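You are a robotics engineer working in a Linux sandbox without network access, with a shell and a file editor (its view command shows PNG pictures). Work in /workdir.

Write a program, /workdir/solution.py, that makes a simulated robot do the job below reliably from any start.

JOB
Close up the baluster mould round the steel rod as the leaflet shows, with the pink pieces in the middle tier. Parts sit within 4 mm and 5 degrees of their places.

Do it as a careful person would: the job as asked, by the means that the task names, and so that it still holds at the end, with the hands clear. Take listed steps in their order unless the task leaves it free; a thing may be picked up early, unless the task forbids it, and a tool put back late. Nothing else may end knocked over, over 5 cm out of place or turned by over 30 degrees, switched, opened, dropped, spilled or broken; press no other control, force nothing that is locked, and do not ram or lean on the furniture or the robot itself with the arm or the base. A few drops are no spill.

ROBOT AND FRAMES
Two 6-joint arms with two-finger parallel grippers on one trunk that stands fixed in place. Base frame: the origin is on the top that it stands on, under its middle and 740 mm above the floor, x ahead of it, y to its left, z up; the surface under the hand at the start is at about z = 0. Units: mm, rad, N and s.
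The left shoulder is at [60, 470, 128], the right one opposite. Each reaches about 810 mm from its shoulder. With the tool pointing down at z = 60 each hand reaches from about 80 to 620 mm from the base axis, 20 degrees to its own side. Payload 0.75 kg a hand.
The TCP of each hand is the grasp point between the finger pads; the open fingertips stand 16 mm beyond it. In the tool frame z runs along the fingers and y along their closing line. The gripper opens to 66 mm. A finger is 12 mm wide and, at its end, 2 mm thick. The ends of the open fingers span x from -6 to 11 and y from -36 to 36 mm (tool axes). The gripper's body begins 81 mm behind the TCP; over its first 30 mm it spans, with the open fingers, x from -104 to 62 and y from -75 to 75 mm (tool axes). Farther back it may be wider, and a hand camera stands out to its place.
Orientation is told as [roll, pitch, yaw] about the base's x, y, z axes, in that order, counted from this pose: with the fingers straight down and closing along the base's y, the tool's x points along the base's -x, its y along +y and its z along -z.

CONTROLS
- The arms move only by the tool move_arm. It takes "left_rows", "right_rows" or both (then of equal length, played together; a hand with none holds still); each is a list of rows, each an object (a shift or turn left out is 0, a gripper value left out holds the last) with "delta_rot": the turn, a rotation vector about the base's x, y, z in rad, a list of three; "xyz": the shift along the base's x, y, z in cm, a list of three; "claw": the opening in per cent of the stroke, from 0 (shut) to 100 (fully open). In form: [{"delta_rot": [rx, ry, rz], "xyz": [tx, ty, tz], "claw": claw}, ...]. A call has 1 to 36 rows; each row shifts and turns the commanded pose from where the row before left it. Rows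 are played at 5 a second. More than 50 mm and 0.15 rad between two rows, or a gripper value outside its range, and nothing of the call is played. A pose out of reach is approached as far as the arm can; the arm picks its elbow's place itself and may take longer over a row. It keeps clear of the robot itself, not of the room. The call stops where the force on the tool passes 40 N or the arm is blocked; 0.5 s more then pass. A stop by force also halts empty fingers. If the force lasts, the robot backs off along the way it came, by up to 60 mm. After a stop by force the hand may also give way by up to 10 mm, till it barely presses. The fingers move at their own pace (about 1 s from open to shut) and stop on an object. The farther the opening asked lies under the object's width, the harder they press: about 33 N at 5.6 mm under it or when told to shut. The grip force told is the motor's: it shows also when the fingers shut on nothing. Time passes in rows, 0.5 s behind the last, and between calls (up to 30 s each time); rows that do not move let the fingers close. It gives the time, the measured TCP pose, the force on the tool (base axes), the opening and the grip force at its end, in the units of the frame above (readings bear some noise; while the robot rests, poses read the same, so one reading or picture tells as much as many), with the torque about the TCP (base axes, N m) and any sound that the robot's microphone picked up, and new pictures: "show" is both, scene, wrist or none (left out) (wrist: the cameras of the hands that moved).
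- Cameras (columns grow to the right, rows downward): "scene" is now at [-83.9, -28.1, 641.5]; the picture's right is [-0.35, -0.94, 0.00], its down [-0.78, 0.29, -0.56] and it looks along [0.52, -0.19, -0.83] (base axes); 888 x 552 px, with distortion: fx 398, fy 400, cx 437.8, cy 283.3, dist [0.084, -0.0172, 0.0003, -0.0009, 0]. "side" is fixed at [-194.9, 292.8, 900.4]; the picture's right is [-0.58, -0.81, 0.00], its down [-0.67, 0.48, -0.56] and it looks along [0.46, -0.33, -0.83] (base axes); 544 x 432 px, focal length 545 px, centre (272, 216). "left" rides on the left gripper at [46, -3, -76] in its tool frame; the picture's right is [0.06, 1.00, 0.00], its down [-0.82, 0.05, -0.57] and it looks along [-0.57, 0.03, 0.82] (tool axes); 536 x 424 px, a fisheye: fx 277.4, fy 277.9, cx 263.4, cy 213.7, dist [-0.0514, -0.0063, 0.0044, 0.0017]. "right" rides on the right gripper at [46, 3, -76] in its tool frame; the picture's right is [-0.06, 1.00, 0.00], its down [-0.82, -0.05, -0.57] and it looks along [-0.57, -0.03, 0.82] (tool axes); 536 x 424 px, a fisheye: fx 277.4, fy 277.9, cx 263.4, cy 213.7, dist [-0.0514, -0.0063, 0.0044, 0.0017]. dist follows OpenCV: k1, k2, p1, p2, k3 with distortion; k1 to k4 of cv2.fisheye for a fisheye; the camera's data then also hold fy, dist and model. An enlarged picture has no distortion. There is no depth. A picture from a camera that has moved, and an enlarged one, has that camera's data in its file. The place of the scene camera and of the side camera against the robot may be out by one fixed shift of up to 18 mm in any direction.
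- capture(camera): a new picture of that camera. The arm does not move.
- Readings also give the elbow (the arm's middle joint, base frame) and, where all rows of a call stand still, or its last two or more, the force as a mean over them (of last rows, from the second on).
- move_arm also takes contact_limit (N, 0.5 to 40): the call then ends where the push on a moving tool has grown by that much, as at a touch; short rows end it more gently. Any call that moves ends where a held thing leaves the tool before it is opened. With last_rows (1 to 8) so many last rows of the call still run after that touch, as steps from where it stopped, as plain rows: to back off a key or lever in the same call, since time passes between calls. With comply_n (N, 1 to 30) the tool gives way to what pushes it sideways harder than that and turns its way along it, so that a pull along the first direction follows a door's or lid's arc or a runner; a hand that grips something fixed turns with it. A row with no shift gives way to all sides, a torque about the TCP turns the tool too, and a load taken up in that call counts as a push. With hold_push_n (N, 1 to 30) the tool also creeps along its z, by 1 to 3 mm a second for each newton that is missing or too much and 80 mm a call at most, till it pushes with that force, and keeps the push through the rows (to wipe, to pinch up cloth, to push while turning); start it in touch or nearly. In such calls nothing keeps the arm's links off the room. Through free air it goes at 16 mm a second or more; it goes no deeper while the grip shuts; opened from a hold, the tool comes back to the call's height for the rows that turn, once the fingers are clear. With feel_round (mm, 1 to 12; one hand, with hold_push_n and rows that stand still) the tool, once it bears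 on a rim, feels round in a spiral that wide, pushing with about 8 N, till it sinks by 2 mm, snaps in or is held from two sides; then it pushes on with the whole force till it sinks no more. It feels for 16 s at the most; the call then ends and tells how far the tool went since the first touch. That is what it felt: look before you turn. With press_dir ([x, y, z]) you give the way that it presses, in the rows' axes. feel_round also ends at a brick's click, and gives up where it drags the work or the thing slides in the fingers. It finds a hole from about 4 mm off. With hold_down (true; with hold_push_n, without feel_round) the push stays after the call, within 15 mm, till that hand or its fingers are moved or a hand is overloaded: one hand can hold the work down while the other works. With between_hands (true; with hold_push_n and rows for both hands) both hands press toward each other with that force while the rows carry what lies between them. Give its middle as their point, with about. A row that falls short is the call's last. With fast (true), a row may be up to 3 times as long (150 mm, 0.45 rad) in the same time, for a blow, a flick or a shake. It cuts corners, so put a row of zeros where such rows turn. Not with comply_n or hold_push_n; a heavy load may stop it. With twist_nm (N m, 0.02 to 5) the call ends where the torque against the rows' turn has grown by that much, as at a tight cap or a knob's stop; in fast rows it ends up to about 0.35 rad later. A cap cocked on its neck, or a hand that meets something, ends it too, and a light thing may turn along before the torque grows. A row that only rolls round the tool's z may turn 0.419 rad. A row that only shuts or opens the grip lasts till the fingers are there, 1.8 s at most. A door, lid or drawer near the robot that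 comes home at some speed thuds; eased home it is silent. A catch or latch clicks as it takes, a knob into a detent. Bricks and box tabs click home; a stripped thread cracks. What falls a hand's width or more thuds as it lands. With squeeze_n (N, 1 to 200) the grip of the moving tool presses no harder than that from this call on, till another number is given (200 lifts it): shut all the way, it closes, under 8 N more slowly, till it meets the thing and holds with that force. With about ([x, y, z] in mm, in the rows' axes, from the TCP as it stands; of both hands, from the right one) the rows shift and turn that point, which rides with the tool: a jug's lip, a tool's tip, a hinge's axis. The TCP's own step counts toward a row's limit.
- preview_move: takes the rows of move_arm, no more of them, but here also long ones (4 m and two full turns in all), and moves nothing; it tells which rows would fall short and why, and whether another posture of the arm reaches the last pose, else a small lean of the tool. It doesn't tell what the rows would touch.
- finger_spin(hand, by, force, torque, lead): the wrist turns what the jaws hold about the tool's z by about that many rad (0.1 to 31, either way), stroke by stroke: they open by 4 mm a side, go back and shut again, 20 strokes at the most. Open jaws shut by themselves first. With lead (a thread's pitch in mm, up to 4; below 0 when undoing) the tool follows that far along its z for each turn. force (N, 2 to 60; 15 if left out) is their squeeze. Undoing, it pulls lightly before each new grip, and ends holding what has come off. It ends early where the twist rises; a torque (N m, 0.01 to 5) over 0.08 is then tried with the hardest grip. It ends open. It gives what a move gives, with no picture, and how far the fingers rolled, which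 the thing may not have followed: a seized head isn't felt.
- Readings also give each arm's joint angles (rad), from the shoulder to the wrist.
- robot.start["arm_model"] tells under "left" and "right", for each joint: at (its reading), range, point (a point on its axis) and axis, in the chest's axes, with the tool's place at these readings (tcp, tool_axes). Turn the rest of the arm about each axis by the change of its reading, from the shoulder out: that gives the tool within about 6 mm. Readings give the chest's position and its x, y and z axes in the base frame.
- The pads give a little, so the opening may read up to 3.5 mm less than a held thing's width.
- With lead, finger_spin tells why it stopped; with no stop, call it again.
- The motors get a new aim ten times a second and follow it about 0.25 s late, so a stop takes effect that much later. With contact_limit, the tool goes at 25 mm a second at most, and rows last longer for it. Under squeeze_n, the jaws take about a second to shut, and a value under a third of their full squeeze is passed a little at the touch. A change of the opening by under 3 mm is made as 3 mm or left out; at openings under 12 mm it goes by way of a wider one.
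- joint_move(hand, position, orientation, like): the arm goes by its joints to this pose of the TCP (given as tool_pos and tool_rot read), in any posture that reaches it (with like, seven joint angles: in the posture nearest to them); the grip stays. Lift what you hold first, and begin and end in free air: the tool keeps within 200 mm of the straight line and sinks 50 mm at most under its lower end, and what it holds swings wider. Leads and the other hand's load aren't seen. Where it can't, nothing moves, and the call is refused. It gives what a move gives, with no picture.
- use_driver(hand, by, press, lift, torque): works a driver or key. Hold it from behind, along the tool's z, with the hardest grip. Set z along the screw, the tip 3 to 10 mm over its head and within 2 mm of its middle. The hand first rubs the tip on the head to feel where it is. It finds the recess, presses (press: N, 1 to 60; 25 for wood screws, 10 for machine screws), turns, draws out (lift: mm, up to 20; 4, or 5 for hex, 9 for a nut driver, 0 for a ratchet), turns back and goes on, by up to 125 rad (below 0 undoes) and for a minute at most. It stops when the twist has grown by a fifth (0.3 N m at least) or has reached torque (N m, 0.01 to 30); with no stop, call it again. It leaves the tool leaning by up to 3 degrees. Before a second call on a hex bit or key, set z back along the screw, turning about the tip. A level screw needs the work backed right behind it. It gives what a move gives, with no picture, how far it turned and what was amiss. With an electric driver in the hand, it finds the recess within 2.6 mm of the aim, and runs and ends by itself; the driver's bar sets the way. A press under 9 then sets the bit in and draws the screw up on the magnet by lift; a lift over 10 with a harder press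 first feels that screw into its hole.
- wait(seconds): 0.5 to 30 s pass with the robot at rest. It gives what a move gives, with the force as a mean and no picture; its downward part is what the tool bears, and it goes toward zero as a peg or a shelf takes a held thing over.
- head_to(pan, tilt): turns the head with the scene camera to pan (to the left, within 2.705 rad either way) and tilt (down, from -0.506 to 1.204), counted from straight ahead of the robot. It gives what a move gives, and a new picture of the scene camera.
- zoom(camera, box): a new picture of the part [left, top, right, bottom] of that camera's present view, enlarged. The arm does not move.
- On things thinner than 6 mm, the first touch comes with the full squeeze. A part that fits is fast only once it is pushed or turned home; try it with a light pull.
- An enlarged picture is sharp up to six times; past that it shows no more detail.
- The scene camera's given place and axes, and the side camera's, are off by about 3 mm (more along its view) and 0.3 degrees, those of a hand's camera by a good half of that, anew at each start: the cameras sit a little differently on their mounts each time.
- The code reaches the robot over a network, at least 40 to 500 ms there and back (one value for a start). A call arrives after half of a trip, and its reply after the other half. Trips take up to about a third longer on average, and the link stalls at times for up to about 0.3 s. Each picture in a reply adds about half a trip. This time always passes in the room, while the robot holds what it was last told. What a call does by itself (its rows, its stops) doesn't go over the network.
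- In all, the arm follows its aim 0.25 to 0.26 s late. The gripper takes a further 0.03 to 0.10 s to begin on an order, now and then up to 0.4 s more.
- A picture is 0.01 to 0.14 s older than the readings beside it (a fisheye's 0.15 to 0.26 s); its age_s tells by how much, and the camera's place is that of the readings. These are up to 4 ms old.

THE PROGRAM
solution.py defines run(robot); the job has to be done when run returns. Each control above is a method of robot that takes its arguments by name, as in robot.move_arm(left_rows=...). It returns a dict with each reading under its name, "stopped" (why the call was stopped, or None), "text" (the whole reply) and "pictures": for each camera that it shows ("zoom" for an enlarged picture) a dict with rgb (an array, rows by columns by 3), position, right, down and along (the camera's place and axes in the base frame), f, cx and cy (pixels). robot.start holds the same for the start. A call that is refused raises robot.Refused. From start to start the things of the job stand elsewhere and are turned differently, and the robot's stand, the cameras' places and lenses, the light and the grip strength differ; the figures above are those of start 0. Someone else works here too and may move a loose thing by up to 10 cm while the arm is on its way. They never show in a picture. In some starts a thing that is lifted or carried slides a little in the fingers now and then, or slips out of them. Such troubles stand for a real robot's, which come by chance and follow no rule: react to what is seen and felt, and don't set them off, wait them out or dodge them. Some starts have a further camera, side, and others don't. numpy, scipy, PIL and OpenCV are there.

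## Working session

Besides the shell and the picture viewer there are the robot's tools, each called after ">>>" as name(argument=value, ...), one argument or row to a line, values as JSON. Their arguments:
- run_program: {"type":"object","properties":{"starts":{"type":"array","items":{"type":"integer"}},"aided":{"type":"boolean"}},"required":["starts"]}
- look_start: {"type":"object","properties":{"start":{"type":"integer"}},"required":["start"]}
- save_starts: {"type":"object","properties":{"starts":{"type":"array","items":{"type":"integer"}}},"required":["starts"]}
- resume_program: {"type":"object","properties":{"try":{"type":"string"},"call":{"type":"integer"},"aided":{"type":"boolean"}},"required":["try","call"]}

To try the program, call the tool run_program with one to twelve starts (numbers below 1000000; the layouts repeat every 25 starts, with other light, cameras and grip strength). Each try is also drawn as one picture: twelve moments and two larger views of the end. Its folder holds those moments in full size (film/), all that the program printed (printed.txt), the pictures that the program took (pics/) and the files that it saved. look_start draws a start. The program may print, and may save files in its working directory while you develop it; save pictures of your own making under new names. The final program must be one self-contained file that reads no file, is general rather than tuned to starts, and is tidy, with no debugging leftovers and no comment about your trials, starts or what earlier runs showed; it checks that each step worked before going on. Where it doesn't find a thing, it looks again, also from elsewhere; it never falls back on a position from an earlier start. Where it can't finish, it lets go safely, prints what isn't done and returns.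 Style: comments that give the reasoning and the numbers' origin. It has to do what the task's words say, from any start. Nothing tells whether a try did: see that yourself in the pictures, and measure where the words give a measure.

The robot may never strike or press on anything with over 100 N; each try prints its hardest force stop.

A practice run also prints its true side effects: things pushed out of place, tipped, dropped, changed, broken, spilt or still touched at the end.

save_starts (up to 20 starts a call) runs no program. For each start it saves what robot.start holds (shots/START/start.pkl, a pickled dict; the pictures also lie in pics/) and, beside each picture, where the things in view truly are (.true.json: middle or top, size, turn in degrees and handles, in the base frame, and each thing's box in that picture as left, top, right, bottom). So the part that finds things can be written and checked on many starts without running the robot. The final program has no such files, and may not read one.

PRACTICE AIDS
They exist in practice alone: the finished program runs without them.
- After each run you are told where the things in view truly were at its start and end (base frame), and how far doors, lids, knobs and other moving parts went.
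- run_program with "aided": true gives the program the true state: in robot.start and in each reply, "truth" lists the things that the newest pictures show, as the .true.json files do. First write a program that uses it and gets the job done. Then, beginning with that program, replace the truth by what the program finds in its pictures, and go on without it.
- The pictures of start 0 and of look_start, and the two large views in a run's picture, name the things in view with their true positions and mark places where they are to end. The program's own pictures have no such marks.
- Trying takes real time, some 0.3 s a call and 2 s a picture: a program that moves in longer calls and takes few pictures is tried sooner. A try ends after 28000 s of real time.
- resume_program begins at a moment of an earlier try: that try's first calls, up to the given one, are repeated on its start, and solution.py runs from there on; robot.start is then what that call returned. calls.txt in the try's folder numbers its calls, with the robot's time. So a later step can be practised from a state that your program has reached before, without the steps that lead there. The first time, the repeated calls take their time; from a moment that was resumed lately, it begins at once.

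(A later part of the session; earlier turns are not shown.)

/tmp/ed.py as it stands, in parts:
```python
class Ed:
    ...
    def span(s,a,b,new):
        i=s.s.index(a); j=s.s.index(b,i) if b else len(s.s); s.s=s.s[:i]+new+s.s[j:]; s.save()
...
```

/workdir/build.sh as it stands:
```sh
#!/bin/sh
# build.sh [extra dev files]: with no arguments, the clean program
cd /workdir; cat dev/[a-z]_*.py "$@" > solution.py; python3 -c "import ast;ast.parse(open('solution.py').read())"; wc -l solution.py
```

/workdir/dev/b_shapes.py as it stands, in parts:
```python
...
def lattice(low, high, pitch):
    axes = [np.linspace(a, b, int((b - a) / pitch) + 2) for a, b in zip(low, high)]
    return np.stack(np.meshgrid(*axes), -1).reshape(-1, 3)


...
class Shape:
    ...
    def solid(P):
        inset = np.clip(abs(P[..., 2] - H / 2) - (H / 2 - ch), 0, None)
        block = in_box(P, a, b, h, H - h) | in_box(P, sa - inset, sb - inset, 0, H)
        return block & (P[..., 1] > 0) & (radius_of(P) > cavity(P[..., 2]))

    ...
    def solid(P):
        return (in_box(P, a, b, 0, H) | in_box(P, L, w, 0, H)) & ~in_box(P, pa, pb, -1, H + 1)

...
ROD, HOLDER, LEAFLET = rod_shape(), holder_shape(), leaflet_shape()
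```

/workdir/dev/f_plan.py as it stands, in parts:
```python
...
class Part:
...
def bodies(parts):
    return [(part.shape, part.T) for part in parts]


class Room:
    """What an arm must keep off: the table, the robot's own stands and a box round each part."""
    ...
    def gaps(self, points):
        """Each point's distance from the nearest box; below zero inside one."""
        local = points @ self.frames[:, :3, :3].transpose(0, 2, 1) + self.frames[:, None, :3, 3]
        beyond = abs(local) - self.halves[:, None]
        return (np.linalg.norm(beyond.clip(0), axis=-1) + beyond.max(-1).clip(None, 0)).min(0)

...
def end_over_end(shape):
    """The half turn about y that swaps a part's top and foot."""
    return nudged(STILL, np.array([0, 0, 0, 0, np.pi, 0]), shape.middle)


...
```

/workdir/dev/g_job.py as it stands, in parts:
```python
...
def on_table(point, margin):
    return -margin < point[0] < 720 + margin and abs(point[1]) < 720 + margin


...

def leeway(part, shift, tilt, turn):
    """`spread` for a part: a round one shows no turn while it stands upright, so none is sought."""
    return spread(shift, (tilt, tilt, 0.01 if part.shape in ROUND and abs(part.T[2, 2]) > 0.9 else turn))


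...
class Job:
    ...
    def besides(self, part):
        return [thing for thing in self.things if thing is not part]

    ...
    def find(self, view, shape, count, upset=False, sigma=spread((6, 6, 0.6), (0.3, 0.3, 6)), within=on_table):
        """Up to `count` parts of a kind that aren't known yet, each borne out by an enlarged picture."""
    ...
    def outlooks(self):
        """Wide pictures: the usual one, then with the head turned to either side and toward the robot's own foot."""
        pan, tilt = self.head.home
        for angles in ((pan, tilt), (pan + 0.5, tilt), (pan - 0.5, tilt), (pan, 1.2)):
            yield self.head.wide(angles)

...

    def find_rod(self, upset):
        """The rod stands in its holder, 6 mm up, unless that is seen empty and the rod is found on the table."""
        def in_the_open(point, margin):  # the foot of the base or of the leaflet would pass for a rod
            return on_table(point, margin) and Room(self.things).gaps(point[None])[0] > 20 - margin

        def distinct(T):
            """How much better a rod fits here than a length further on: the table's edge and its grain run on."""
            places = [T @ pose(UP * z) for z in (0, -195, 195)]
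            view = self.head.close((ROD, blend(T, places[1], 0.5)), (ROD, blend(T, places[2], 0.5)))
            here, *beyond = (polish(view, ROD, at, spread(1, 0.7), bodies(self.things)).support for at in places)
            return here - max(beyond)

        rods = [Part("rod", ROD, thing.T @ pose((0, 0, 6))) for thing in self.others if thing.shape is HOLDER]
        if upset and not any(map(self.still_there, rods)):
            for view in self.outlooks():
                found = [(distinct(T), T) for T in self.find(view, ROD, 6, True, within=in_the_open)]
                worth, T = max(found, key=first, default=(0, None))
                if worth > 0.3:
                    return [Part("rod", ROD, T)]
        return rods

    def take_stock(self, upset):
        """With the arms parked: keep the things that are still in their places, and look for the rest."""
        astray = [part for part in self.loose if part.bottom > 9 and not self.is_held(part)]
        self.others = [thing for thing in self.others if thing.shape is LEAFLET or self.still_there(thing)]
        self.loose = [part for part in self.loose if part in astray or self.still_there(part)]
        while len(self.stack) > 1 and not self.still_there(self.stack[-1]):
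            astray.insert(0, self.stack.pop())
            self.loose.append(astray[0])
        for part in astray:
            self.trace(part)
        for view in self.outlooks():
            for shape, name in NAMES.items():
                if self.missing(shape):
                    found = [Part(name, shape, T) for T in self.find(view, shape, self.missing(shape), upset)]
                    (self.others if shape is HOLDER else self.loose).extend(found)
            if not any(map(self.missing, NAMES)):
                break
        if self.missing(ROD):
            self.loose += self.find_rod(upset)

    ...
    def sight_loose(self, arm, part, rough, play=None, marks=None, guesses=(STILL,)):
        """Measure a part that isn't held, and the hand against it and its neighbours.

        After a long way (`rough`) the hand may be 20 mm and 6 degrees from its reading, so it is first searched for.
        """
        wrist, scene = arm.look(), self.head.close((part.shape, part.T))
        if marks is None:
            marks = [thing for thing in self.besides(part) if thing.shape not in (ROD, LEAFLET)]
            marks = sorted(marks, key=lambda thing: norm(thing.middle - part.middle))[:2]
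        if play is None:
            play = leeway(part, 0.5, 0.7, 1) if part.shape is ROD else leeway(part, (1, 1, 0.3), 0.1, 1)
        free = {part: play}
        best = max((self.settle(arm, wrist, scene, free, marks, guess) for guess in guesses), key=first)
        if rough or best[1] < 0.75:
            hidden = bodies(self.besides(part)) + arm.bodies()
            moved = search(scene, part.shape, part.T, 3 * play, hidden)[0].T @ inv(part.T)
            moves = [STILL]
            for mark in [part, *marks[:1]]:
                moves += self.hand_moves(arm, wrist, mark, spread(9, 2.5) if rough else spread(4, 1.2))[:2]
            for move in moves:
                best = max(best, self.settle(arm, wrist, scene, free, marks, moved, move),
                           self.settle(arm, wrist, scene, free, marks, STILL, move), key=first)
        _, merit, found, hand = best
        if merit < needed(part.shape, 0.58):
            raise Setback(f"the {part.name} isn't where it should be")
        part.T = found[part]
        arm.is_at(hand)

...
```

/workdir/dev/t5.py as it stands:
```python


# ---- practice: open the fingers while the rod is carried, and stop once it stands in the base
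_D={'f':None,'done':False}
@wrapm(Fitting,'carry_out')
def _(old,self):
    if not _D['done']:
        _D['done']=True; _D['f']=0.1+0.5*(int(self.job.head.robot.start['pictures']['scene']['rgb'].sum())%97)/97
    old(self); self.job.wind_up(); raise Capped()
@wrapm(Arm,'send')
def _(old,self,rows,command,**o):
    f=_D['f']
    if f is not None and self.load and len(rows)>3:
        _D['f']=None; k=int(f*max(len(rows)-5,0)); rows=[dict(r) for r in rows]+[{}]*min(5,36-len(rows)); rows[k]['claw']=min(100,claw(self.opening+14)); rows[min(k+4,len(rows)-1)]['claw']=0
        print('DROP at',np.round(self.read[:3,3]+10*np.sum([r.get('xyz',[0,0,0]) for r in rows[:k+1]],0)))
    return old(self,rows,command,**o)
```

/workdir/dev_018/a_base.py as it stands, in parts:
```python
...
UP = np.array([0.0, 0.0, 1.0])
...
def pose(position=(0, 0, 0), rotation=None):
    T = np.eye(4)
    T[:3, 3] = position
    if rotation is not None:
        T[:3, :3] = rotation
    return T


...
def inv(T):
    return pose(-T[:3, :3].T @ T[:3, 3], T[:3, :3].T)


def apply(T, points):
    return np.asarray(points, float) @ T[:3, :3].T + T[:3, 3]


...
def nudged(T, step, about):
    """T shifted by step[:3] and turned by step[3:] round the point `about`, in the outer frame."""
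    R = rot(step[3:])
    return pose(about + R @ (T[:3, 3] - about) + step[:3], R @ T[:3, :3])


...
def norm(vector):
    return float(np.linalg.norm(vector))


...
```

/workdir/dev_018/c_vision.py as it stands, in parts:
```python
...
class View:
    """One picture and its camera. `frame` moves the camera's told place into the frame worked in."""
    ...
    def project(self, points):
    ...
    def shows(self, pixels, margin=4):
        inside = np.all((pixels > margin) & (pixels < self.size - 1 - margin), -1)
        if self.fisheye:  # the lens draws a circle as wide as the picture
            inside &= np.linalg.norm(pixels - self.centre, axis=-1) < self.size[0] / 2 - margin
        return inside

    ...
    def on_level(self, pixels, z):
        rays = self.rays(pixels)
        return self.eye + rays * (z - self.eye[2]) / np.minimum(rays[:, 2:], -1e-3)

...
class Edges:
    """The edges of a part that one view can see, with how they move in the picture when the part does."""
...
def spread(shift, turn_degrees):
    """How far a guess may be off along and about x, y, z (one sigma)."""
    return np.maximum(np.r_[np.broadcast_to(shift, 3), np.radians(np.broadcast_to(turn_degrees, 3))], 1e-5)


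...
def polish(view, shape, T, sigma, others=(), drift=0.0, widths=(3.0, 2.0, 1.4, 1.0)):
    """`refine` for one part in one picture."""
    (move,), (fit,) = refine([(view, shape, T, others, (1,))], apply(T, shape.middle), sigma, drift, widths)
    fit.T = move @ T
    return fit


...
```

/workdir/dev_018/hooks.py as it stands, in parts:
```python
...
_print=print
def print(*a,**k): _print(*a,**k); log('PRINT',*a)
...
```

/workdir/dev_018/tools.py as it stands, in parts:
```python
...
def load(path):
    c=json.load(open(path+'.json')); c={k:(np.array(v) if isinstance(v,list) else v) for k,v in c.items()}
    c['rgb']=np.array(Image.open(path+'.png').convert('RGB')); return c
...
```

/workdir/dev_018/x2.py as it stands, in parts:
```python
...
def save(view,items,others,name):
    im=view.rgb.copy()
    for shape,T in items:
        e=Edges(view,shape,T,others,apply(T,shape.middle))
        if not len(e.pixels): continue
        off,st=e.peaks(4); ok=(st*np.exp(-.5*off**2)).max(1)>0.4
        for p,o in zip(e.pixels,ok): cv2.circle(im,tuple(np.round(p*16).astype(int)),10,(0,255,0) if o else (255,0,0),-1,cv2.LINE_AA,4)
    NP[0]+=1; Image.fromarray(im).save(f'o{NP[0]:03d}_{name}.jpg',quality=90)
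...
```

>>> run_program(
  starts=[59,84,60,55],
)

```text
start 59: the program ran to its end; ended at 194 s after 243 calls; force stops 0; side effects: none; picture: runs/023_start59/film.png
truly, at the start (base frame, mm): steel rod middle [548.0, 170.0, 101.0], turned -77.0 degrees; white mould piece middle [140.0, 17.0, 25.0], turned -122.0 degrees; white mould piece middle [427.0, 197.0, 25.0], turned 89.0 degrees; blue frame middle [129.0, -151.0, 8.0], turned 18.0 degrees; pink mould piece middle [109.0, 208.0, 25.0], turned -82.0 degrees; pink mould piece middle [454.0, -3.0, 25.0], turned 118.0 degrees; blue frame middle [264.0, -339.0, 8.0], turned -156.0 degrees; white mould piece middle [255.0, 111.0, 25.0], turned -89.0 degrees; white mould piece middle [302.0, 237.0, 25.0], turned 100.0 degrees; green top plate middle [458.0, -303.0, 10.0], turned -90.0 degrees; pouring spout middle [526.0, -564.0, 19.0], turned 113.0 degrees; leaflet middle [658.0, -173.0, 133.0], turned -92.0 degrees; rod holder middle [548.0, 170.0, 18.0], turned -77.0 degrees
truly, at the end (base frame, mm): steel rod middle [414.0, -49.0, 4.0], turned 5.0 degrees; white mould piece middle [140.0, 17.0, 25.0], turned -122.0 degrees; white mould piece middle [427.0, 197.0, 25.0], turned 89.0 degrees; blue frame middle [129.0, -151.0, 8.0], turned 18.0 degrees; pink mould piece middle [109.0, 208.0, 25.0], turned -82.0 degrees; pink mould piece middle [451.0, -6.0, 25.0], turned 122.0 degrees; blue frame middle [264.0, -339.0, 8.0], turned -156.0 degrees; white mould piece middle [255.0, 111.0, 25.0], turned -89.0 degrees; white mould piece middle [302.0, 237.0, 25.0], turned 100.0 degrees; green top plate middle [458.0, -303.0, 10.0], turned -90.0 degrees; pouring spout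 middle [526.0, -564.0, 19.0], turned 113.0 degrees
DROP at [481.  60. 160.]
setback: it left the fingers
setback: no arm can take the rod
setback: no arm can take the rod
setback: no arm can take the rod
setback: no arm can take the rod
setback: no arm can take the rod
setback: no arm can take the rod
setback: no arm can take the rod
not done: rod, far half of tier 1, near half of tier 1, lower frame, far half of tier 2, near half of tier 2, upper frame, far half of tier 3, near half of tier 3, top plate, spout
left 11 calls 243 real 437 cpu 117

start 84: the program ran to its end; ended at 204 s after 136 calls; force stops 0; side effects: none; picture: runs/023_start84/film.png
truly, at the start (base frame, mm): steel rod middle [548.0, 170.0, 101.0], turned -77.0 degrees; white mould piece middle [140.0, 17.0, 25.0], turned -122.0 degrees; white mould piece middle [427.0, 197.0, 25.0], turned 89.0 degrees; blue frame middle [129.0, -151.0, 8.0], turned 18.0 degrees; pink mould piece middle [109.0, 208.0, 25.0], turned -82.0 degrees; pink mould piece middle [454.0, -3.0, 25.0], turned 118.0 degrees; blue frame middle [264.0, -339.0, 8.0], turned -156.0 degrees; white mould piece middle [255.0, 111.0, 25.0], turned -89.0 degrees; white mould piece middle [302.0, 237.0, 25.0], turned 100.0 degrees; green top plate middle [458.0, -303.0, 10.0], turned -90.0 degrees; pouring spout middle [526.0, -564.0, 19.0], turned 113.0 degrees; rod holder middle [548.0, 170.0, 18.0], turned -77.0 degrees; leaflet middle [658.0, -173.0, 133.0], turned -92.0 degrees
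truly, at the end (base frame, mm): steel rod middle [320.0, -100.0, 105.0], turned -58.0 degrees; white mould piece middle [140.0, 17.0, 25.0], turned -122.0 degrees; white mould piece middle [427.0, 197.0, 25.0], turned 89.0 degrees; blue frame middle [129.0, -151.0, 8.0], turned 18.0 degrees; pink mould piece middle [109.0, 208.0, 25.0], turned -82.0 degrees; pink mould piece middle [447.0, -9.0, 25.0], turned 106.0 degrees; blue frame middle [264.0, -339.0, 8.0], turned -156.0 degrees; white mould piece middle [255.0, 111.0, 25.0], turned -89.0 degrees; white mould piece middle [302.0, 237.0, 25.0], turned 100.0 degrees; green top plate middle [458.0, -303.0, 10.0], turned -90.0 degrees; pouring spout middle [526.0, -564.0, 19.0], turned 113.0 degrees
DROP at [513. 102. 155.]
setback: it left the fingers
left 10 calls 136 real 341 cpu 70

start 60: the program ran to its end; ended at 198 s after 122 calls; force stops 0; side effects: none; picture: runs/023_start60/film.png
truly, at the start (base frame, mm): steel rod middle [439.0, 188.0, 101.0], turned -91.0 degrees; white mould piece middle [133.0, 75.0, 25.0], turned -88.0 degrees; white mould piece middle [359.0, 273.0, 25.0], turned 98.0 degrees; blue frame middle [86.0, -218.0, 8.0], turned 79.0 degrees; pink mould piece middle [150.0, 246.0, 25.0], turned -106.0 degrees; pink mould piece middle [421.0, 67.0, 25.0], turned 71.0 degrees; blue frame middle [546.0, -417.0, 8.0], turned -66.0 degrees; white mould piece middle [239.0, 145.0, 25.0], turned -99.0 degrees; white mould piece middle [260.0, 313.0, 25.0], turned 87.0 degrees; green top plate middle [384.0, -251.0, 10.0], turned -85.0 degrees; pouring spout middle [347.0, -506.0, 19.0], turned -47.0 degrees; rod holder middle [439.0, 188.0, 18.0], turned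 -91.0 degrees; leaflet middle [600.0, -54.0, 133.0], turned -88.0 degrees
truly, at the end (base frame, mm): steel rod middle [270.0, -50.0, 105.0], turned -141.0 degrees; white mould piece middle [133.0, 75.0, 25.0], turned -88.0 degrees; white mould piece middle [359.0, 273.0, 25.0], turned 98.0 degrees; blue frame middle [86.0, -218.0, 8.0], turned 79.0 degrees; pink mould piece middle [150.0, 246.0, 25.0], turned -106.0 degrees; pink mould piece middle [426.0, 66.0, 25.0], turned 77.0 degrees; blue frame middle [546.0, -417.0, 8.0], turned -66.0 degrees; white mould piece middle [239.0, 145.0, 25.0], turned -99.0 degrees; white mould piece middle [260.0, 313.0, 25.0], turned 87.0 degrees; green top plate middle [384.0, -251.0, 10.0], turned -85.0 degrees; pouring spout middle [347.0, -506.0, 19.0], turned -47.0 degrees; rod holder middle [438.0, 188.0, 18.0], turned -91.0 degrees; drying plaster roundel middle [630.0, 500.0, 13.0], turned -90.0 degrees
DROP at [371.  56. 177.]
setback: it left the fingers
left 10 calls 122 real 335 cpu 79

start 55: the program ran to its end; ended at 320 s after 200 calls; force stops 0; side effects: none; picture: runs/023_start55/film.png
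truly, at the start (base frame, mm): steel rod middle [501.0, 258.0, 101.0], turned -68.0 degrees; white mould piece middle [166.0, 153.0, 25.0], turned -102.0 degrees; white mould piece middle [398.0, 342.0, 25.0], turned 78.0 degrees; blue frame middle [488.0, -39.0, 8.0], turned 89.0 degrees; pink mould piece middle [173.0, 301.0, 25.0], turned -101.0 degrees; pink mould piece middle [449.0, 145.0, 25.0], turned 89.0 degrees; blue frame middle [260.0, -379.0, 8.0], turned -90.0 degrees; white mould piece middle [322.0, 202.0, 25.0], turned -88.0 degrees; white mould piece middle [316.0, 376.0, 25.0], turned 100.0 degrees; green top plate middle [447.0, -276.0, 10.0], turned -31.0 degrees; pouring spout middle [428.0, -415.0, 19.0], turned -145.0 degrees; rod holder middle [501.0, 258.0, 18.0], turned -68.0 degrees; leaflet middle [662.0, 49.0, 133.0], turned -89.0 degrees
truly, at the end (base frame, mm): steel rod middle [488.0, 169.0, 34.0], turned -25.0 degrees; white mould piece middle [166.0, 153.0, 25.0], turned -102.0 degrees; white mould piece middle [398.0, 342.0, 25.0], turned 78.0 degrees; blue frame middle [488.0, -39.0, 8.0], turned 89.0 degrees; pink mould piece middle [173.0, 301.0, 25.0], turned -101.0 degrees; pink mould piece middle [448.0, 144.0, 25.0], turned 90.0 degrees; blue frame middle [260.0, -379.0, 8.0], turned -90.0 degrees; white mould piece middle [322.0, 202.0, 25.0], turned -88.0 degrees; white mould piece middle [316.0, 376.0, 25.0], turned 100.0 degrees; green top plate middle [447.0, -276.0, 10.0], turned -31.0 degrees; pouring spout middle [428.0, -415.0, 19.0], turned -145.0 degrees; rod holder middle [500.0, 259.0, 18.0], turned -68.0 degrees
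DROP at [487. 214. 208.]
setback: it left the fingers
setback: the rod isn't where it should be
setback: the rod isn't where it should be
setback: the rod isn't where it should be
setback: the rod isn't where it should be
setback: the rod isn't where it should be
setback: the rod isn't where it should be
setback: the rod isn't where it should be
not done: rod, far half of tier 1, near half of tier 1, lower frame, far half of tier 2, near half of tier 2, upper frame, far half of tier 3, near half of tier 3, top plate, spout
left 11 calls 200 real 431 cpu 79
```

```bash
cd /workdir; for s in 59 55; do echo == $s; grep -v "cand " runs/023_start$s/log.txt | sed -E 's/STOCK leaflet.*\| ([^|]*\| base).*/STOCK \1/' | awk '/left the fingers/{f=1} f' | cut -c1-190 | head -15; done; ls runs/023_start55/o0*.jpg | tr '\n' ' '; ls runs/023_start59/cp* | tr '\n' ' '
```

```text
== 59
[43 t65] PRINT setback: it left the fingers
[44 t68]   move 1 [0.4 0.2]
[45 t75]   travel left miss [-0.6 -0.1  5.8] q [0.0, -0.16, 1.56, -0.0, 1.72, 0.0]
[57 t75] TRACE rod lost [311.1 -92.9  10. ] r[  0.    0.  -89.8]
[59 t75]   there? rod False 0.02/196
[102 t75] STOCK rod [ 697.5 -417.     4. ] -81 TILT [-1. -0. -0.] | base
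[102 t75] PRINT setback: no arm can take the rod
[115 t75]   there? rod False 0.25/129
[117 t75]   there? rod False 0.02/196
[149 t75] STOCK rod [ 696.4 -440.4    4. ] -95 TILT [-1.  0. -0.] | base
[149 t75] PRINT setback: no arm can take the rod
[162 t75]   there? rod True 0.41/120
[163 t75] STOCK rod [ 696.4 -440.4    4. ] -95 TILT [-1.  0. -0.] | base
[163 t75] PRINT setback: no arm can take the rod
[175 t75]   there? rod False 0.24/123
== 55
[50 t95] PRINT setback: it left the fingers
[51 t99]   move 1 [3.2 0.3]
[53 t109]   travel left miss [-1.4  0.4  5.5] q [0.01, -0.16, 1.56, -0.01, 1.72, -0.0]
[65 t109] TRACE rod lost [332.   -3.8  10. ] r[  0.   0. -90.]
[67 t109]   there? rod False 0.03/197
[87 t109] STOCK rod [496.6  91.2   4.2] -111 TILT [-1. -0. -0.] | base
[88 t109]   choose 1.4s
[88 t109] PICK rod left lean66u cost9.1 [567.6 267.4   4.1] r[ -0.6 -90.   68.6] entry (0, 0, 58)
[89 t146]   travel left miss [-3.9 -2.1 -4.3] q [-0.73, 1.04, 0.62, 0.41, 1.61, -1.89]
[91 t147]   see x11 2.1s m0.49 13/160 61/134 54/103 73/144 dh [ 1.7  4.7 -6.7 -2.3 -0.6 -0.3] off[-13.3 -27.7  56.6  -1.4  -0.6   0.3] moved[ 0.6  1.5 -0.7]
[91 t147] PRINT setback: the rod isn't where it should be
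[92 t156]   travel left miss [3.1 1.  4.7] q [0.0, -0.14, 1.55, 0.0, 1.73, 0.01]
[104 t156]   there? rod True 0.60/143
[105 t156] STOCK rod [567.6 267.4   4.1] 69 TILT [ 1. -0.  0.] | base
[106 t156]   choose 1.6s
runs/023_start55/o0033.jpg runs/023_start55/o0037.jpg runs/023_start55/o0042.jpg runs/023_start55/o0046.jpg runs/023_start55/o0049.jpg runs/023_start55/o0091.jpg runs/023_start55/o0109.jpg runs/023_start55/o0127.jpg runs/023_start55/o0145.jpg runs/023_start55/o0163.jpg runs/023_start55/o0181.jpg runs/023_start55/o0199.jpg runs/023_start59/cp0027.gz runs/023_start59/cp0042.gz runs/023_start59/cp0102.gz runs/023_start59/cp0149.gz runs/023_start59/cp0163.gz runs/023_start59/cp0203.gz runs/023_start59/cp0217.gz runs/023_start59/cp0230.gz runs/023_start59/cp0243.gz 
```

```bash
cd /workdir; python3 - <<'E'
from PIL import Image
import glob
a=Image.open('runs/023_start55/o0091.jpg')
f=sorted(glob.glob('runs/023_start59/pics/*_scene.png'))[2]; b=Image.open(f).convert('RGB').crop((250,60,650,330)).resize((800,540),Image.LANCZOS)
o=Image.new('RGB',(1424,1092)); o.paste(a,(0,0)); o.paste(b,(0,552)); o.resize((1068,819),Image.LANCZOS).save('v/t.jpg',quality=90); print(f)
E
awk '/there\? rod False 0.02/{n++} n==1' runs/023_start59/log.txt | grep "cand steel" | sed -E 's/ +/ /g' | awk '{k=$1; if(k!=p) print; p=k}' | cut -c1-100 | head -12
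```

```text
runs/023_start59/pics/007_scene.png
[61 t75] cand steel [ 663.4 -375.4 4. ] r[ 0. 90. 75.] -> 0.43/142 [ 690.7 -376.5 4.1] r[-116.2 90. 
[62 t75] cand steel [ 761.8 -258.2 4. ] r[ 0. 90. 168.] -> 0.41/89 [ 766.1 -265.8 4.1] r[-178.4 90. 
[63 t75] cand steel [797. -7.6 4. ] r[ 0. 90. 153.] -> 0.19/189 [794. -8.5 4. ] r[-178.6 90. -26.4]
[64 t75] cand steel [ 698.9 -423.7 4. ] r[ 0. 90. 93.] -> 0.57/209 [ 693.2 -416.7 4. ] r[175.1 90. -
[65 t75] cand steel [ 578.6 -172.1 4. ] r[ 0. 90. 3.] -> 0.33/92 [ 584.7 -155.2 4. ] r[27.5 90. 15.4
[66 t75] cand steel [ 761.5 -169.2 4. ] r[ 0. 90. 162.] -> 0.43/114 [ 785.4 -145.9 4.3] r[158.4 89.9
[67 t75] cand steel [ 812.2 -256.7 4. ] r[ 0. 90. 171.] -> 0.42/123 [ 809.8 -275.3 4.1] r[176. 89.9 
[68 t75] cand steel [ 652.5 -420.9 4. ] r[ 0. 90. 75.] -> 0.44/172 [ 693.2 -435.2 4.2] r[-138.4 90. 
[69 t75] cand steel [ 587.5 -179. 4. ] r[ 0. 90. 24.] -> 0.28/104 [ 593.7 -171.5 4.1] r[20.6 90. 37.
[70 t75] cand steel [ 657.5 -335.8 4. ] r[ 0. 90. 57.] -> 0.41/117 [ 651.2 -348.2 4. ] r[16.2 90. 69
[75 t75] cand steel [ 664.6 -382.4 4. ] r[ 0. 90. 75.] -> 0.59/121 [ 697.3 -384. 4.1] r[ 141.1 90. -
[76 t75] cand steel [ 703.7 -431.7 4. ] r[ 0. 90. 93.] -> 0.57/172 [ 696.8 -422.9 3.8] r[ 4.2 90. 92
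```

View /workdir/v/t.jpg

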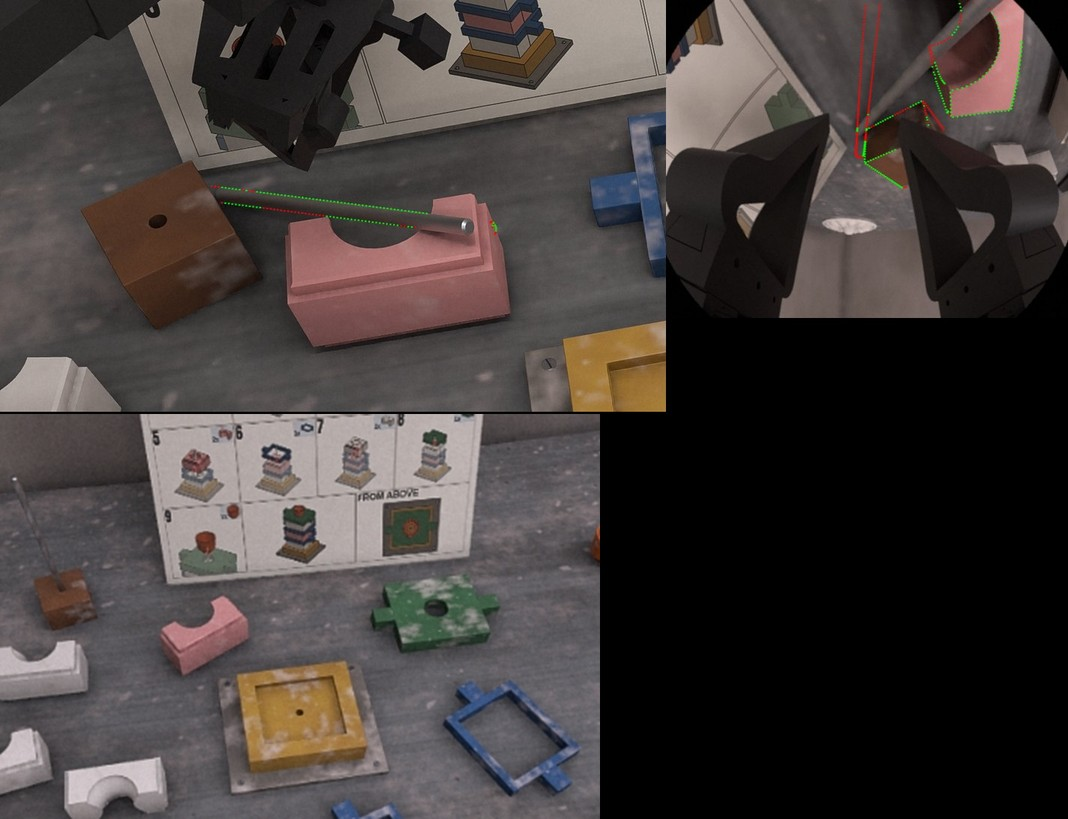

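```bash
cd /workdir; cat > /tmp/e15.py <<'E'
exec(open('/workdir/dev/ed.txt').read())
g=Ed('g_job.py')
g.rep('''def leeway(part, shift, tilt, turn):''','''def rests(T, eye, room):
    """Poses of the rod that the eye sees on the same line as one lying at T: flat, or propped up on another thing."""
    line, angles = np.outer(np.arange(0, 191, 5), UP), np.radians(np.arange(0, 50, 1.0))
    for lying in (T, T @ end_over_end(ROD)):
        axis = np.cross(lying[:3, 2], eye - lying[:3, 3])
        for start in (lying @ pose(UP * along) for along in range(-64, 65, 8)):
            raised = [nudged(start, np.r_[0, 0, 0, angle * axis / norm(axis)], start[:3, 3]) for angle in angles]
            free = [room.gaps(apply(R, line)).min() > 2.5 for R in raised]  # the boxes are a little too full
            yield from (R for R, here, below in zip(raised, free, [False] + free) if here and not below)


def leeway(part, shift, tilt, turn):''')
g.span('    def find_rod(self','    def take_stock','''    def fallen_rod(self, view):
        """The rod on the table, if this wide picture shows it."""
        def in_the_open(point, margin):  # the foot of the base, of the leaflet or of the wall would pass for a rod
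            return on_table(point, margin) and point[0] < back + margin and room.gaps(point[None])[0] > 10 - margin

        room, hidden, found = Room(self.things), bodies(self.things), []
        back = 50 + min([thing.T[0, 3] for thing in self.others if thing.shape is LEAFLET], default=620)
        for T in self.find(view, ROD, 6, True, within=in_the_open):
            # A rod fits much better where it is than a length further on, whereas a streak in the table runs on.
            close = self.head.close((ROD, T @ pose(UP * -100)), (ROD, T @ pose(UP * 100)))
            beyond = max(polish(close, ROD, T @ pose(UP * z), spread(1, 0.7), hidden).support for z in (-195, 195))
            close = self.head.close((ROD, T @ pose(UP * -40)), (ROD, T @ pose(UP * 40)))
            fits = [polish(close, ROD, R, spread(1.5, 0.7), hidden) for R in rests(T, close.eye, room)]
            found += [(fit.support * min(fit.count / 200, 1) ** 0.3 - beyond, fit.T) for fit in fits]
        worth, T = max(found, key=first, default=(0, None))
        return [Part("rod", ROD, T)] if worth > 0.3 else []

    def find_rod(self, upset):
        """The rod stands in its holder, 6 mm up, unless that is seen empty and the rod is found on the table."""
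        rods = [Part("rod", ROD, thing.T @ pose((0, 0, 6))) for thing in self.others if thing.shape is HOLDER]
        if upset and not any(map(self.still_there, rods)):
            return next(filter(None, map(self.fallen_rod, self.outlooks())), rods)
        return rods

''')
g.rep('''        if play is None:
            play = leeway(part, 0.5, 0.7, 1) if part.shape is ROD else leeway(part, (1, 1, 0.3), 0.1, 1)
''','''        if play is None and part.shape is ROD:
            play = leeway(part, 0.5, 0.7, 1) if abs(part.T[2, 2]) > 0.9 else spread(3, 1.5)  # fallen, it may be propped
        elif play is None:
            play = leeway(part, (1, 1, 0.3), 0.1, 1)
''')
E
python3 /tmp/e15.py;  awk 'length>120{print FILENAME": "FNR": "length}' dev/[a-z]_*.py
cat > /tmp/s6.py <<'E'
exec(open('/workdir/dev/tools.py').read()); exec(open('/workdir/dev/replay.txt').read())
for rn,cp,k,truth in (('023_start55',105,104,(488,169,34)),('020_start59',119,None,None),('023_start84',None,None,None),('023_start60',None,None,None)):
    d='/workdir/runs/'+rn; R,P=pictures(d)
    cp=cp or sorted(int(f[-7:-3]) for f in glob.glob(d+'/cp*.gz'))[2]
    job,plan=state(rn,cp); rod=[p for p in job.loose if p.shape is ROD][0]; things=job.besides(rod)
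    T=rod.T; t=time.time()
    best=None
    for kk in sorted(P):
        if cp-40<kk<=cp and P[kk].endswith('zoom'):
            v=View(load(P[kk]),job.head.frame,job.head.grey); c=len(Edges(v,ROD,T,bodies(things),rod.middle).pixels); s=v.shows(v.project(apply(T,ROD.points))).mean()
            if s>0.99 and (best is None or v.focal[0]>best.focal[0]): best=v
    if abs(T[2,2])>0.01:  # flatten along the line of sight
        a,b=(best.on_level(best.project(apply(T,UP*z)[None]),4)[0] for z in (0,190)); z=(b-a)/norm(b-a); T=pose(a,np.c_[-UP,np.cross(z,-UP),z])
    fits=[polish(best,ROD,Rr,spread(1.5,0.7),bodies(things)) for Rr in rests(T,best.eye,Room(things))]
    fits.sort(key=lambda f:-f.support*min(f.count/200,1)**0.3)
    _print(rn,len(fits),f'{time.time()-t:.1f}s had',rod.middle,'truth',truth,'frame',job.head.frame[:3,3])
    for f in fits[:4]: _print('  ',f'{f.support:.2f}/{f.count}',apply(f.T,ROD.middle),round(np.degrees(np.arcsin(f.T[2,2])),1))
E
python3 /tmp/s6.py
```

```text
023_start55 59 2.7s had [532.1 179.3   4.2] truth (488, 169, 34) frame [-0.  -0.   3.9]
   0.69/235 [496.1 175.3  43.8] 25.7
   0.67/240 [491.9 173.3  47.7] 27.0
   0.66/239 [480.3 159.7  54.9] 32.5
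   0.65/240 [487.7 168.   50.1] 29.3
020_start59 55 2.7s had [548.2  79.1   6.7] truth None frame [ 0.  -0.  -1.3]
   0.83/203 [531.1  73.   21.7] 10.6
   0.76/210 [532.7  77.8  22.3] 11.4
   0.73/192 [542.3  61.1   4.3] -0.0
   0.72/199 [545.5  68.1   4.2] -0.0
023_start84 25 2.2s had [559.7  40.5   4. ] truth None frame [-0.  -0.  -4.2]
   0.87/220 [560.8   9.3   3.9] -0.1
   0.86/225 [560.7   9.4   3.9] 0.1
   0.78/225 [561.   13.5   3.6] -0.0
   0.78/222 [561.2   0.5   3.7] -0.1
023_start60 29 2.0s had [371.7 -21.4   4.1] truth None frame [ 0.   0.  -2.6]
   0.82/219 [366.6 -23.3  10.5] 3.9
   0.74/223 [368.4 -12.6  10.6] 4.1
   0.73/224 [365.6 -29.1  10.5] 4.1
   0.71/223 [358.1 -15.6  24. ] 13.3
```

```bash
cd /workdir; cat > /tmp/e16.py <<'E'
exec(open('/workdir/dev/ed.txt').read())
g=Ed('g_job.py')
g.span('def rests(T, eye, room):','def leeway','''def rests(T, eye, others):
    """Poses of the rod that the eye sees on the same line as one lying at T: flat, or propped up on another thing."""
    core, angles = lattice((-2.5, -2.5, 0), (2.5, 2.5, 190), 5), np.radians(np.arange(0, 50, 0.7))
    for lying in (T, T @ end_over_end(ROD)):
        axis = np.cross(lying[:3, 2], eye - lying[:3, 3])
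        for start in (lying @ pose(UP * along) for along in range(-64, 65, 6)):
            raised = [nudged(start, np.r_[0, 0, 0, angle * axis / norm(axis)], start[:3, 3]) for angle in angles]
            points = np.concatenate([apply(R, core) for R in raised])
            inside = np.any([shape.solid(apply(inv(place), points)) for shape, place in others], 0)
            free = list(~inside.reshape(len(raised), -1).any(1))
            yield from (R for R, here, below in zip(raised, free, [False] + free) if here and not below)


''')
g.rep("rests(T, close.eye, room)","rests(T, close.eye, hidden)")
E
python3 /tmp/e16.py; grep -A4 "def lattice" dev/*.py | cut -c1-150; sed -i 's/rests(T,best.eye,Room(things))/rests(T,best.eye,bodies(things))/' /tmp/s6.py; python3 /tmp/s6.py
```

```text
dev/b_shapes.py:def lattice(low, high, pitch):
dev/b_shapes.py-    axes = [np.linspace(a, b, int((b - a) / pitch) + 2) for a, b in zip(low, high)]
dev/b_shapes.py-    return np.stack(np.meshgrid(*axes), -1).reshape(-1, 3)
dev/b_shapes.py-
dev/b_shapes.py-
023_start55 82 3.7s had [532.1 179.3   4.2] truth (488, 169, 34) frame [-0.  -0.   3.9]
   0.82/233 [500.9 166.3  34.1] 18.4
   0.71/241 [498.  162.4  35.6] 17.9
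   0.70/242 [495.5 158.   36.5] 18.9
   0.69/241 [492.3 152.9  37.8] 20.0
020_start59 69 3.1s had [548.2  79.1   6.7] truth None frame [ 0.  -0.  -1.3]
   0.80/199 [530.2  70.1  21.4] 10.6
   0.78/205 [531.9  75.7  22.2] 11.1
   0.73/216 [534.   79.4  21.7] 11.0
   0.72/205 [547.9  73.8   4.3] -0.0
023_start84 33 2.6s had [559.7  40.5   4. ] truth None frame [-0.  -0.  -4.2]
   0.87/220 [560.8   9.3   3.9] -0.1
   0.85/225 [560.9   9.5   3.8] 0.0
   0.85/225 [560.8   9.3   3.9] 0.1
   0.80/220 [561.   13.4   3.6] -0.0
023_start60 39 2.5s had [371.7 -21.4   4.1] truth None frame [ 0.   0.  -2.6]
   0.81/221 [367.2 -20.7  10.3] 3.9
   0.80/224 [366.5 -23.3  10.7] 4.0
   0.74/222 [368.5 -12.6  10.5] 4.0
   0.71/224 [368.8  -7.   11.4] 4.5
```

```bash
cd /workdir; ./build.sh dev/hooks.py dev/t5.py
```

```text
2114 solution.py
```

>>> run_program(
  starts=[59,55,61,56],
)

```text
start 59: the program ran to its end; ended at 206 s after 143 calls; force stops 0; side effects: none; picture: runs/024_start59/film.png
truly, at the start (base frame, mm): steel rod middle [548.0, 170.0, 101.0], turned -77.0 degrees; white mould piece middle [140.0, 17.0, 25.0], turned -122.0 degrees; white mould piece middle [427.0, 197.0, 25.0], turned 89.0 degrees; blue frame middle [129.0, -151.0, 8.0], turned 18.0 degrees; pink mould piece middle [109.0, 208.0, 25.0], turned -82.0 degrees; pink mould piece middle [454.0, -3.0, 25.0], turned 118.0 degrees; blue frame middle [264.0, -339.0, 8.0], turned -156.0 degrees; white mould piece middle [255.0, 111.0, 25.0], turned -89.0 degrees; white mould piece middle [302.0, 237.0, 25.0], turned 100.0 degrees; green top plate middle [458.0, -303.0, 10.0], turned -90.0 degrees; pouring spout middle [526.0, -564.0, 19.0], turned 113.0 degrees;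 leaflet middle [658.0, -173.0, 133.0], turned -92.0 degrees; rod holder middle [548.0, 170.0, 18.0], turned -77.0 degrees
truly, at the end (base frame, mm): steel rod middle [320.0, -100.0, 105.0], turned -176.0 degrees; white mould piece middle [140.0, 17.0, 25.0], turned -122.0 degrees; white mould piece middle [427.0, 197.0, 25.0], turned 89.0 degrees; blue frame middle [129.0, -151.0, 8.0], turned 18.0 degrees; pink mould piece middle [109.0, 208.0, 25.0], turned -82.0 degrees; pink mould piece middle [455.0, -2.0, 25.0], turned 117.0 degrees; blue frame middle [264.0, -339.0, 8.0], turned -156.0 degrees; white mould piece middle [255.0, 111.0, 25.0], turned -89.0 degrees; white mould piece middle [302.0, 237.0, 25.0], turned 100.0 degrees; green top plate middle [458.0, -303.0, 10.0], turned -90.0 degrees; pouring spout middle [526.0, -564.0, 19.0], turned 113.0 degrees
DROP at [483.  61. 157.]
setback: it left the fingers
left 10 calls 143 real 377 cpu 68

start 55: the program ran to its end; ended at 281 s after 221 calls; force stops 0; side effects: none; picture: runs/024_start55/film.png
truly, at the start (base frame, mm): steel rod middle [501.0, 258.0, 101.0], turned -68.0 degrees; white mould piece middle [166.0, 153.0, 25.0], turned -102.0 degrees; white mould piece middle [398.0, 342.0, 25.0], turned 78.0 degrees; blue frame middle [488.0, -39.0, 8.0], turned 89.0 degrees; pink mould piece middle [173.0, 301.0, 25.0], turned -101.0 degrees; pink mould piece middle [449.0, 145.0, 25.0], turned 89.0 degrees; blue frame middle [260.0, -379.0, 8.0], turned -90.0 degrees; white mould piece middle [322.0, 202.0, 25.0], turned -88.0 degrees; white mould piece middle [316.0, 376.0, 25.0], turned 100.0 degrees; green top plate middle [447.0, -276.0, 10.0], turned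 -31.0 degrees; pouring spout middle [428.0, -415.0, 19.0], turned -145.0 degrees; rod holder middle [501.0, 258.0, 18.0], turned -68.0 degrees; leaflet middle [662.0, 49.0, 133.0], turned -89.0 degrees
truly, at the end (base frame, mm): steel rod middle [482.0, 160.0, 37.0], turned 94.0 degrees; white mould piece middle [166.0, 153.0, 25.0], turned -102.0 degrees; white mould piece middle [398.0, 342.0, 25.0], turned 78.0 degrees; blue frame middle [488.0, -39.0, 8.0], turned 89.0 degrees; pink mould piece middle [173.0, 301.0, 25.0], turned -101.0 degrees; pink mould piece middle [449.0, 145.0, 25.0], turned 89.0 degrees; blue frame middle [260.0, -379.0, 8.0], turned -90.0 degrees; white mould piece middle [322.0, 202.0, 25.0], turned -88.0 degrees; white mould piece middle [316.0, 376.0, 25.0], turned 100.0 degrees; green top plate middle [447.0, -276.0, 10.0], turned -31.0 degrees; pouring spout middle [428.0, -415.0, 19.0], turned -145.0 degrees; rod holder middle [501.0, 258.0, 18.0], turned -68.0 degrees
DROP at [488. 214. 180.]
setback: it left the fingers
setback: the rod isn't where it should be
setback: no arm can take the rod
setback: no arm can take the rod
setback: no arm can take the rod
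setback: no arm can take the rod
setback: no arm can take the rod
setback: no arm can take the rod
not done: rod, far half of tier 1, near half of tier 1, lower frame, far half of tier 2, near half of tier 2, upper frame, far half of tier 3, near half of tier 3, top plate, spout
left 11 calls 221 real 491 cpu 89

start 61: the program ran to its end; ended at 76 s after 47 calls; force stops 0; side effects: none; picture: runs/024_start61/film.png
truly, at the start (base frame, mm): steel rod middle [541.0, 308.0, 101.0], turned -71.0 degrees; white mould piece middle [178.0, 94.0, 25.0], turned -113.0 degrees; white mould piece middle [408.0, 321.0, 25.0], turned 102.0 degrees; blue frame middle [158.0, -98.0, 8.0], turned -88.0 degrees; pink mould piece middle [148.0, 242.0, 25.0], turned -55.0 degrees; pink mould piece middle [457.0, 196.0, 25.0], turned 117.0 degrees; blue frame middle [233.0, -320.0, 8.0], turned 35.0 degrees; white mould piece middle [307.0, 203.0, 25.0], turned -76.0 degrees; white mould piece middle [313.0, 343.0, 25.0], turned 95.0 degrees; green top plate middle [437.0, -191.0, 10.0], turned 107.0 degrees; pouring spout middle [589.0, -347.0, 19.0], turned -180.0 degrees; leaflet middle [657.0, 39.0, 133.0], turned -91.0 degrees; rod holder middle [541.0, 308.0, 18.0], turned -71.0 degrees
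truly, at the end (base frame, mm): steel rod middle [505.0, 146.0, 4.0], turned 142.0 degrees; white mould piece middle [178.0, 94.0, 25.0], turned -113.0 degrees; white mould piece middle [408.0, 321.0, 25.0], turned 102.0 degrees; blue frame middle [158.0, -98.0, 8.0], turned -88.0 degrees; pink mould piece middle [148.0, 242.0, 25.0], turned -55.0 degrees; pink mould piece middle [453.0, 195.0, 25.0], turned 112.0 degrees; blue frame middle [233.0, -320.0, 8.0], turned 35.0 degrees; white mould piece middle [307.0, 203.0, 25.0], turned -76.0 degrees; white mould piece middle [313.0, 343.0, 25.0], turned 95.0 degrees; green top plate middle [437.0, -191.0, 10.0], turned 107.0 degrees; pouring spout middle [589.0, -347.0, 19.0], turned -180.0 degrees; rod holder middle [540.0, 307.0, 18.0], turned -71.0 degrees
DROP at [480. 161. 182.]
setback: it left the fingers
setback: the left arm can't reach there
setback: the left arm can't reach there
setback: the left arm can't reach there
setback: the left arm can't reach there
setback: the left arm can't reach there
setback: the left arm can't reach there
setback: the left arm can't reach there
not done: rod, far half of tier 1, near half of tier 1, lower frame, far half of tier 2, near half of tier 2, upper frame, far half of tier 3, near half of tier 3, top plate, spout
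left 11 calls 47 real 129 cpu 27

start 56: the program ran to its end; ended at 208 s after 129 calls; force stops 0; side effects: none; picture: runs/024_start56/film.png
truly, at the start (base frame, mm): steel rod middle [504.0, 141.0, 101.0], turned -100.0 degrees; white mould piece middle [186.0, -25.0, 25.0], turned -86.0 degrees; white mould piece middle [398.0, 254.0, 25.0], turned 113.0 degrees; blue frame middle [97.0, -212.0, 8.0], turned -66.0 degrees; pink mould piece middle [116.0, 159.0, 25.0], turned -107.0 degrees; pink mould piece middle [509.0, 15.0, 25.0], turned 99.0 degrees; blue frame middle [246.0, -441.0, 8.0], turned -175.0 degrees; white mould piece middle [259.0, 103.0, 25.0], turned -117.0 degrees; white mould piece middle [316.0, 254.0, 25.0], turned 87.0 degrees; green top plate middle [436.0, -271.0, 10.0], turned -175.0 degrees; pouring spout middle [363.0, -555.0, 19.0], turned 155.0 degrees; rod holder middle [504.0, 141.0, 18.0], turned -100.0 degrees; leaflet middle [663.0, -11.0, 133.0], turned -90.0 degrees
truly, at the end (base frame, mm): steel rod middle [320.0, -100.0, 105.0], turned 116.0 degrees; white mould piece middle [186.0, -25.0, 25.0], turned -86.0 degrees; white mould piece middle [398.0, 254.0, 25.0], turned 113.0 degrees; blue frame middle [97.0, -212.0, 8.0], turned -66.0 degrees; pink mould piece middle [116.0, 159.0, 25.0], turned -107.0 degrees; pink mould piece middle [511.0, 15.0, 25.0], turned 96.0 degrees; blue frame middle [246.0, -441.0, 8.0], turned -175.0 degrees; white mould piece middle [259.0, 103.0, 25.0], turned -117.0 degrees; white mould piece middle [316.0, 254.0, 25.0], turned 87.0 degrees; green top plate middle [436.0, -271.0, 10.0], turned -175.0 degrees; pouring spout middle [363.0, -555.0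, 19.0], turned 155.0 degrees
DROP at [434.  64. 139.]
setback: it left the fingers
left 10 calls 129 real 349 cpu 58
```

```bash
cd /workdir; grep -v "cand " runs/024_start61/log.txt | tail -14 | cut -c1-170 | head -7; python3 - <<'E'
import pickle,numpy as np
f=open('runs/024_start61/rec.pkl','rb')
while True:
    try: n,name,k,r,c=pickle.load(f)
    except EOFError: break
print(n,r['left_tool_pos'],r['left_tool_rot'],r['left_joint angles'],r['stopped'])
E
grep -v "cand " runs/024_start55/log.txt | sed -E 's/STOCK leaflet.*\| ([^|]*\| base).*/STOCK \1/' | awk '/left the fingers/{f=1} f' | cut -c1-180 | sed -n 5,16p; grep -n -A8 "def slack" dev/d_kin.py
```

```text
[44 t56]   see x7 2.6s m0.69 81/169 63/216 dh [3.  2.3 4.2 2.  0.2 0. ] in[ 0.4 -2.9  6.1  1.2 -2.6  0. ]
[44 t56] PLACE rod
[44 t56] PRINT DROP at [480. 161. 182.]
[45 t64] PRINT setback: it left the fingers
[45 t64] PRINT setback: the left arm can't reach there
[45 t64] PRINT setback: the left arm can't reach there
[45 t64] PRINT setback: the left arm can't reach there
47 [310.1, 469.1, 279.5] [-0.007, -0.016, 0.0] [-0.002, -0.356, 0.0, 1.763, 0.007, 1.721, -0.002] None
[63 t100]   there? rod False 0.05/196
[96 t100] STOCK rod [537.6 182.2   4.8] 62 TILT [ 0.9 -0.1  0.5] | base
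[97 t100]   choose 1.9s
[97 t100] PICK rod left lean50u cost6.3 [537.6 182.2   4.8] r[-13.7 -60.7  62.2] entry (0, 0, 58)
[98 t152]   travel left miss [-0.2 -0.9 -1. ] q [-0.86, 0.75, 0.88, 0.22, 1.43, -1.75]
[100 t154]   see x11 1.5s m0.56 18/234 75/243 63/289 78/95 dh [ 0.4  3.1 -6.7 -1.2  0.3  0.2] off[-13.4   3.2  64.9  -9.    2.4  -6.4] moved[-10.8   9.9   6.9]
[101 t158]   move 1 [0.9 0.2]
[103 t159]   see x11 1.5s m0.58 15/184 75/203 67/235 81/102 dh [ 0.3  0.4 -0.7  0.2 -0.1  0.1] off[ -4.4 -10.4  25.   -0.9   0.5  -1. ] moved[-4.1  5.   1.1]
[105 t165]   move 2 [0.7 0.2]
[107 t167]   see x11 1.4s m0.55 47/142 10/131 74/201 93/104 dh [-0.3 -0.3  0.4 -0.1 -0.1  0. ] off[ 0.8  3.   3.1 -1.7  0.6 -0.6] moved[-2.4 -0.9  0.9]
[107 t167] PRINT setback: the rod isn't where it should be
[108 t172]   move 1 [1.2 0.3]
53:    def slack(self, q):
54-        """How far (rad) a posture is from a joint's stop, a straight elbow or wrist, or the wrist over the waist.
55-
56-        Near the last three, small steps of the tool take large steps of the joints.
57-        """
58-        over_waist = radius_of(self.links(q)[1] - self.shoulder) / 200 - 0.4
59-        stops = min((q - self.limits[:, 0]).min(), (self.limits[:, 1] - q).min())
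60-        return min(stops, q[2] - 0.25, q[4] - 0.15, over_waist)
61-
```

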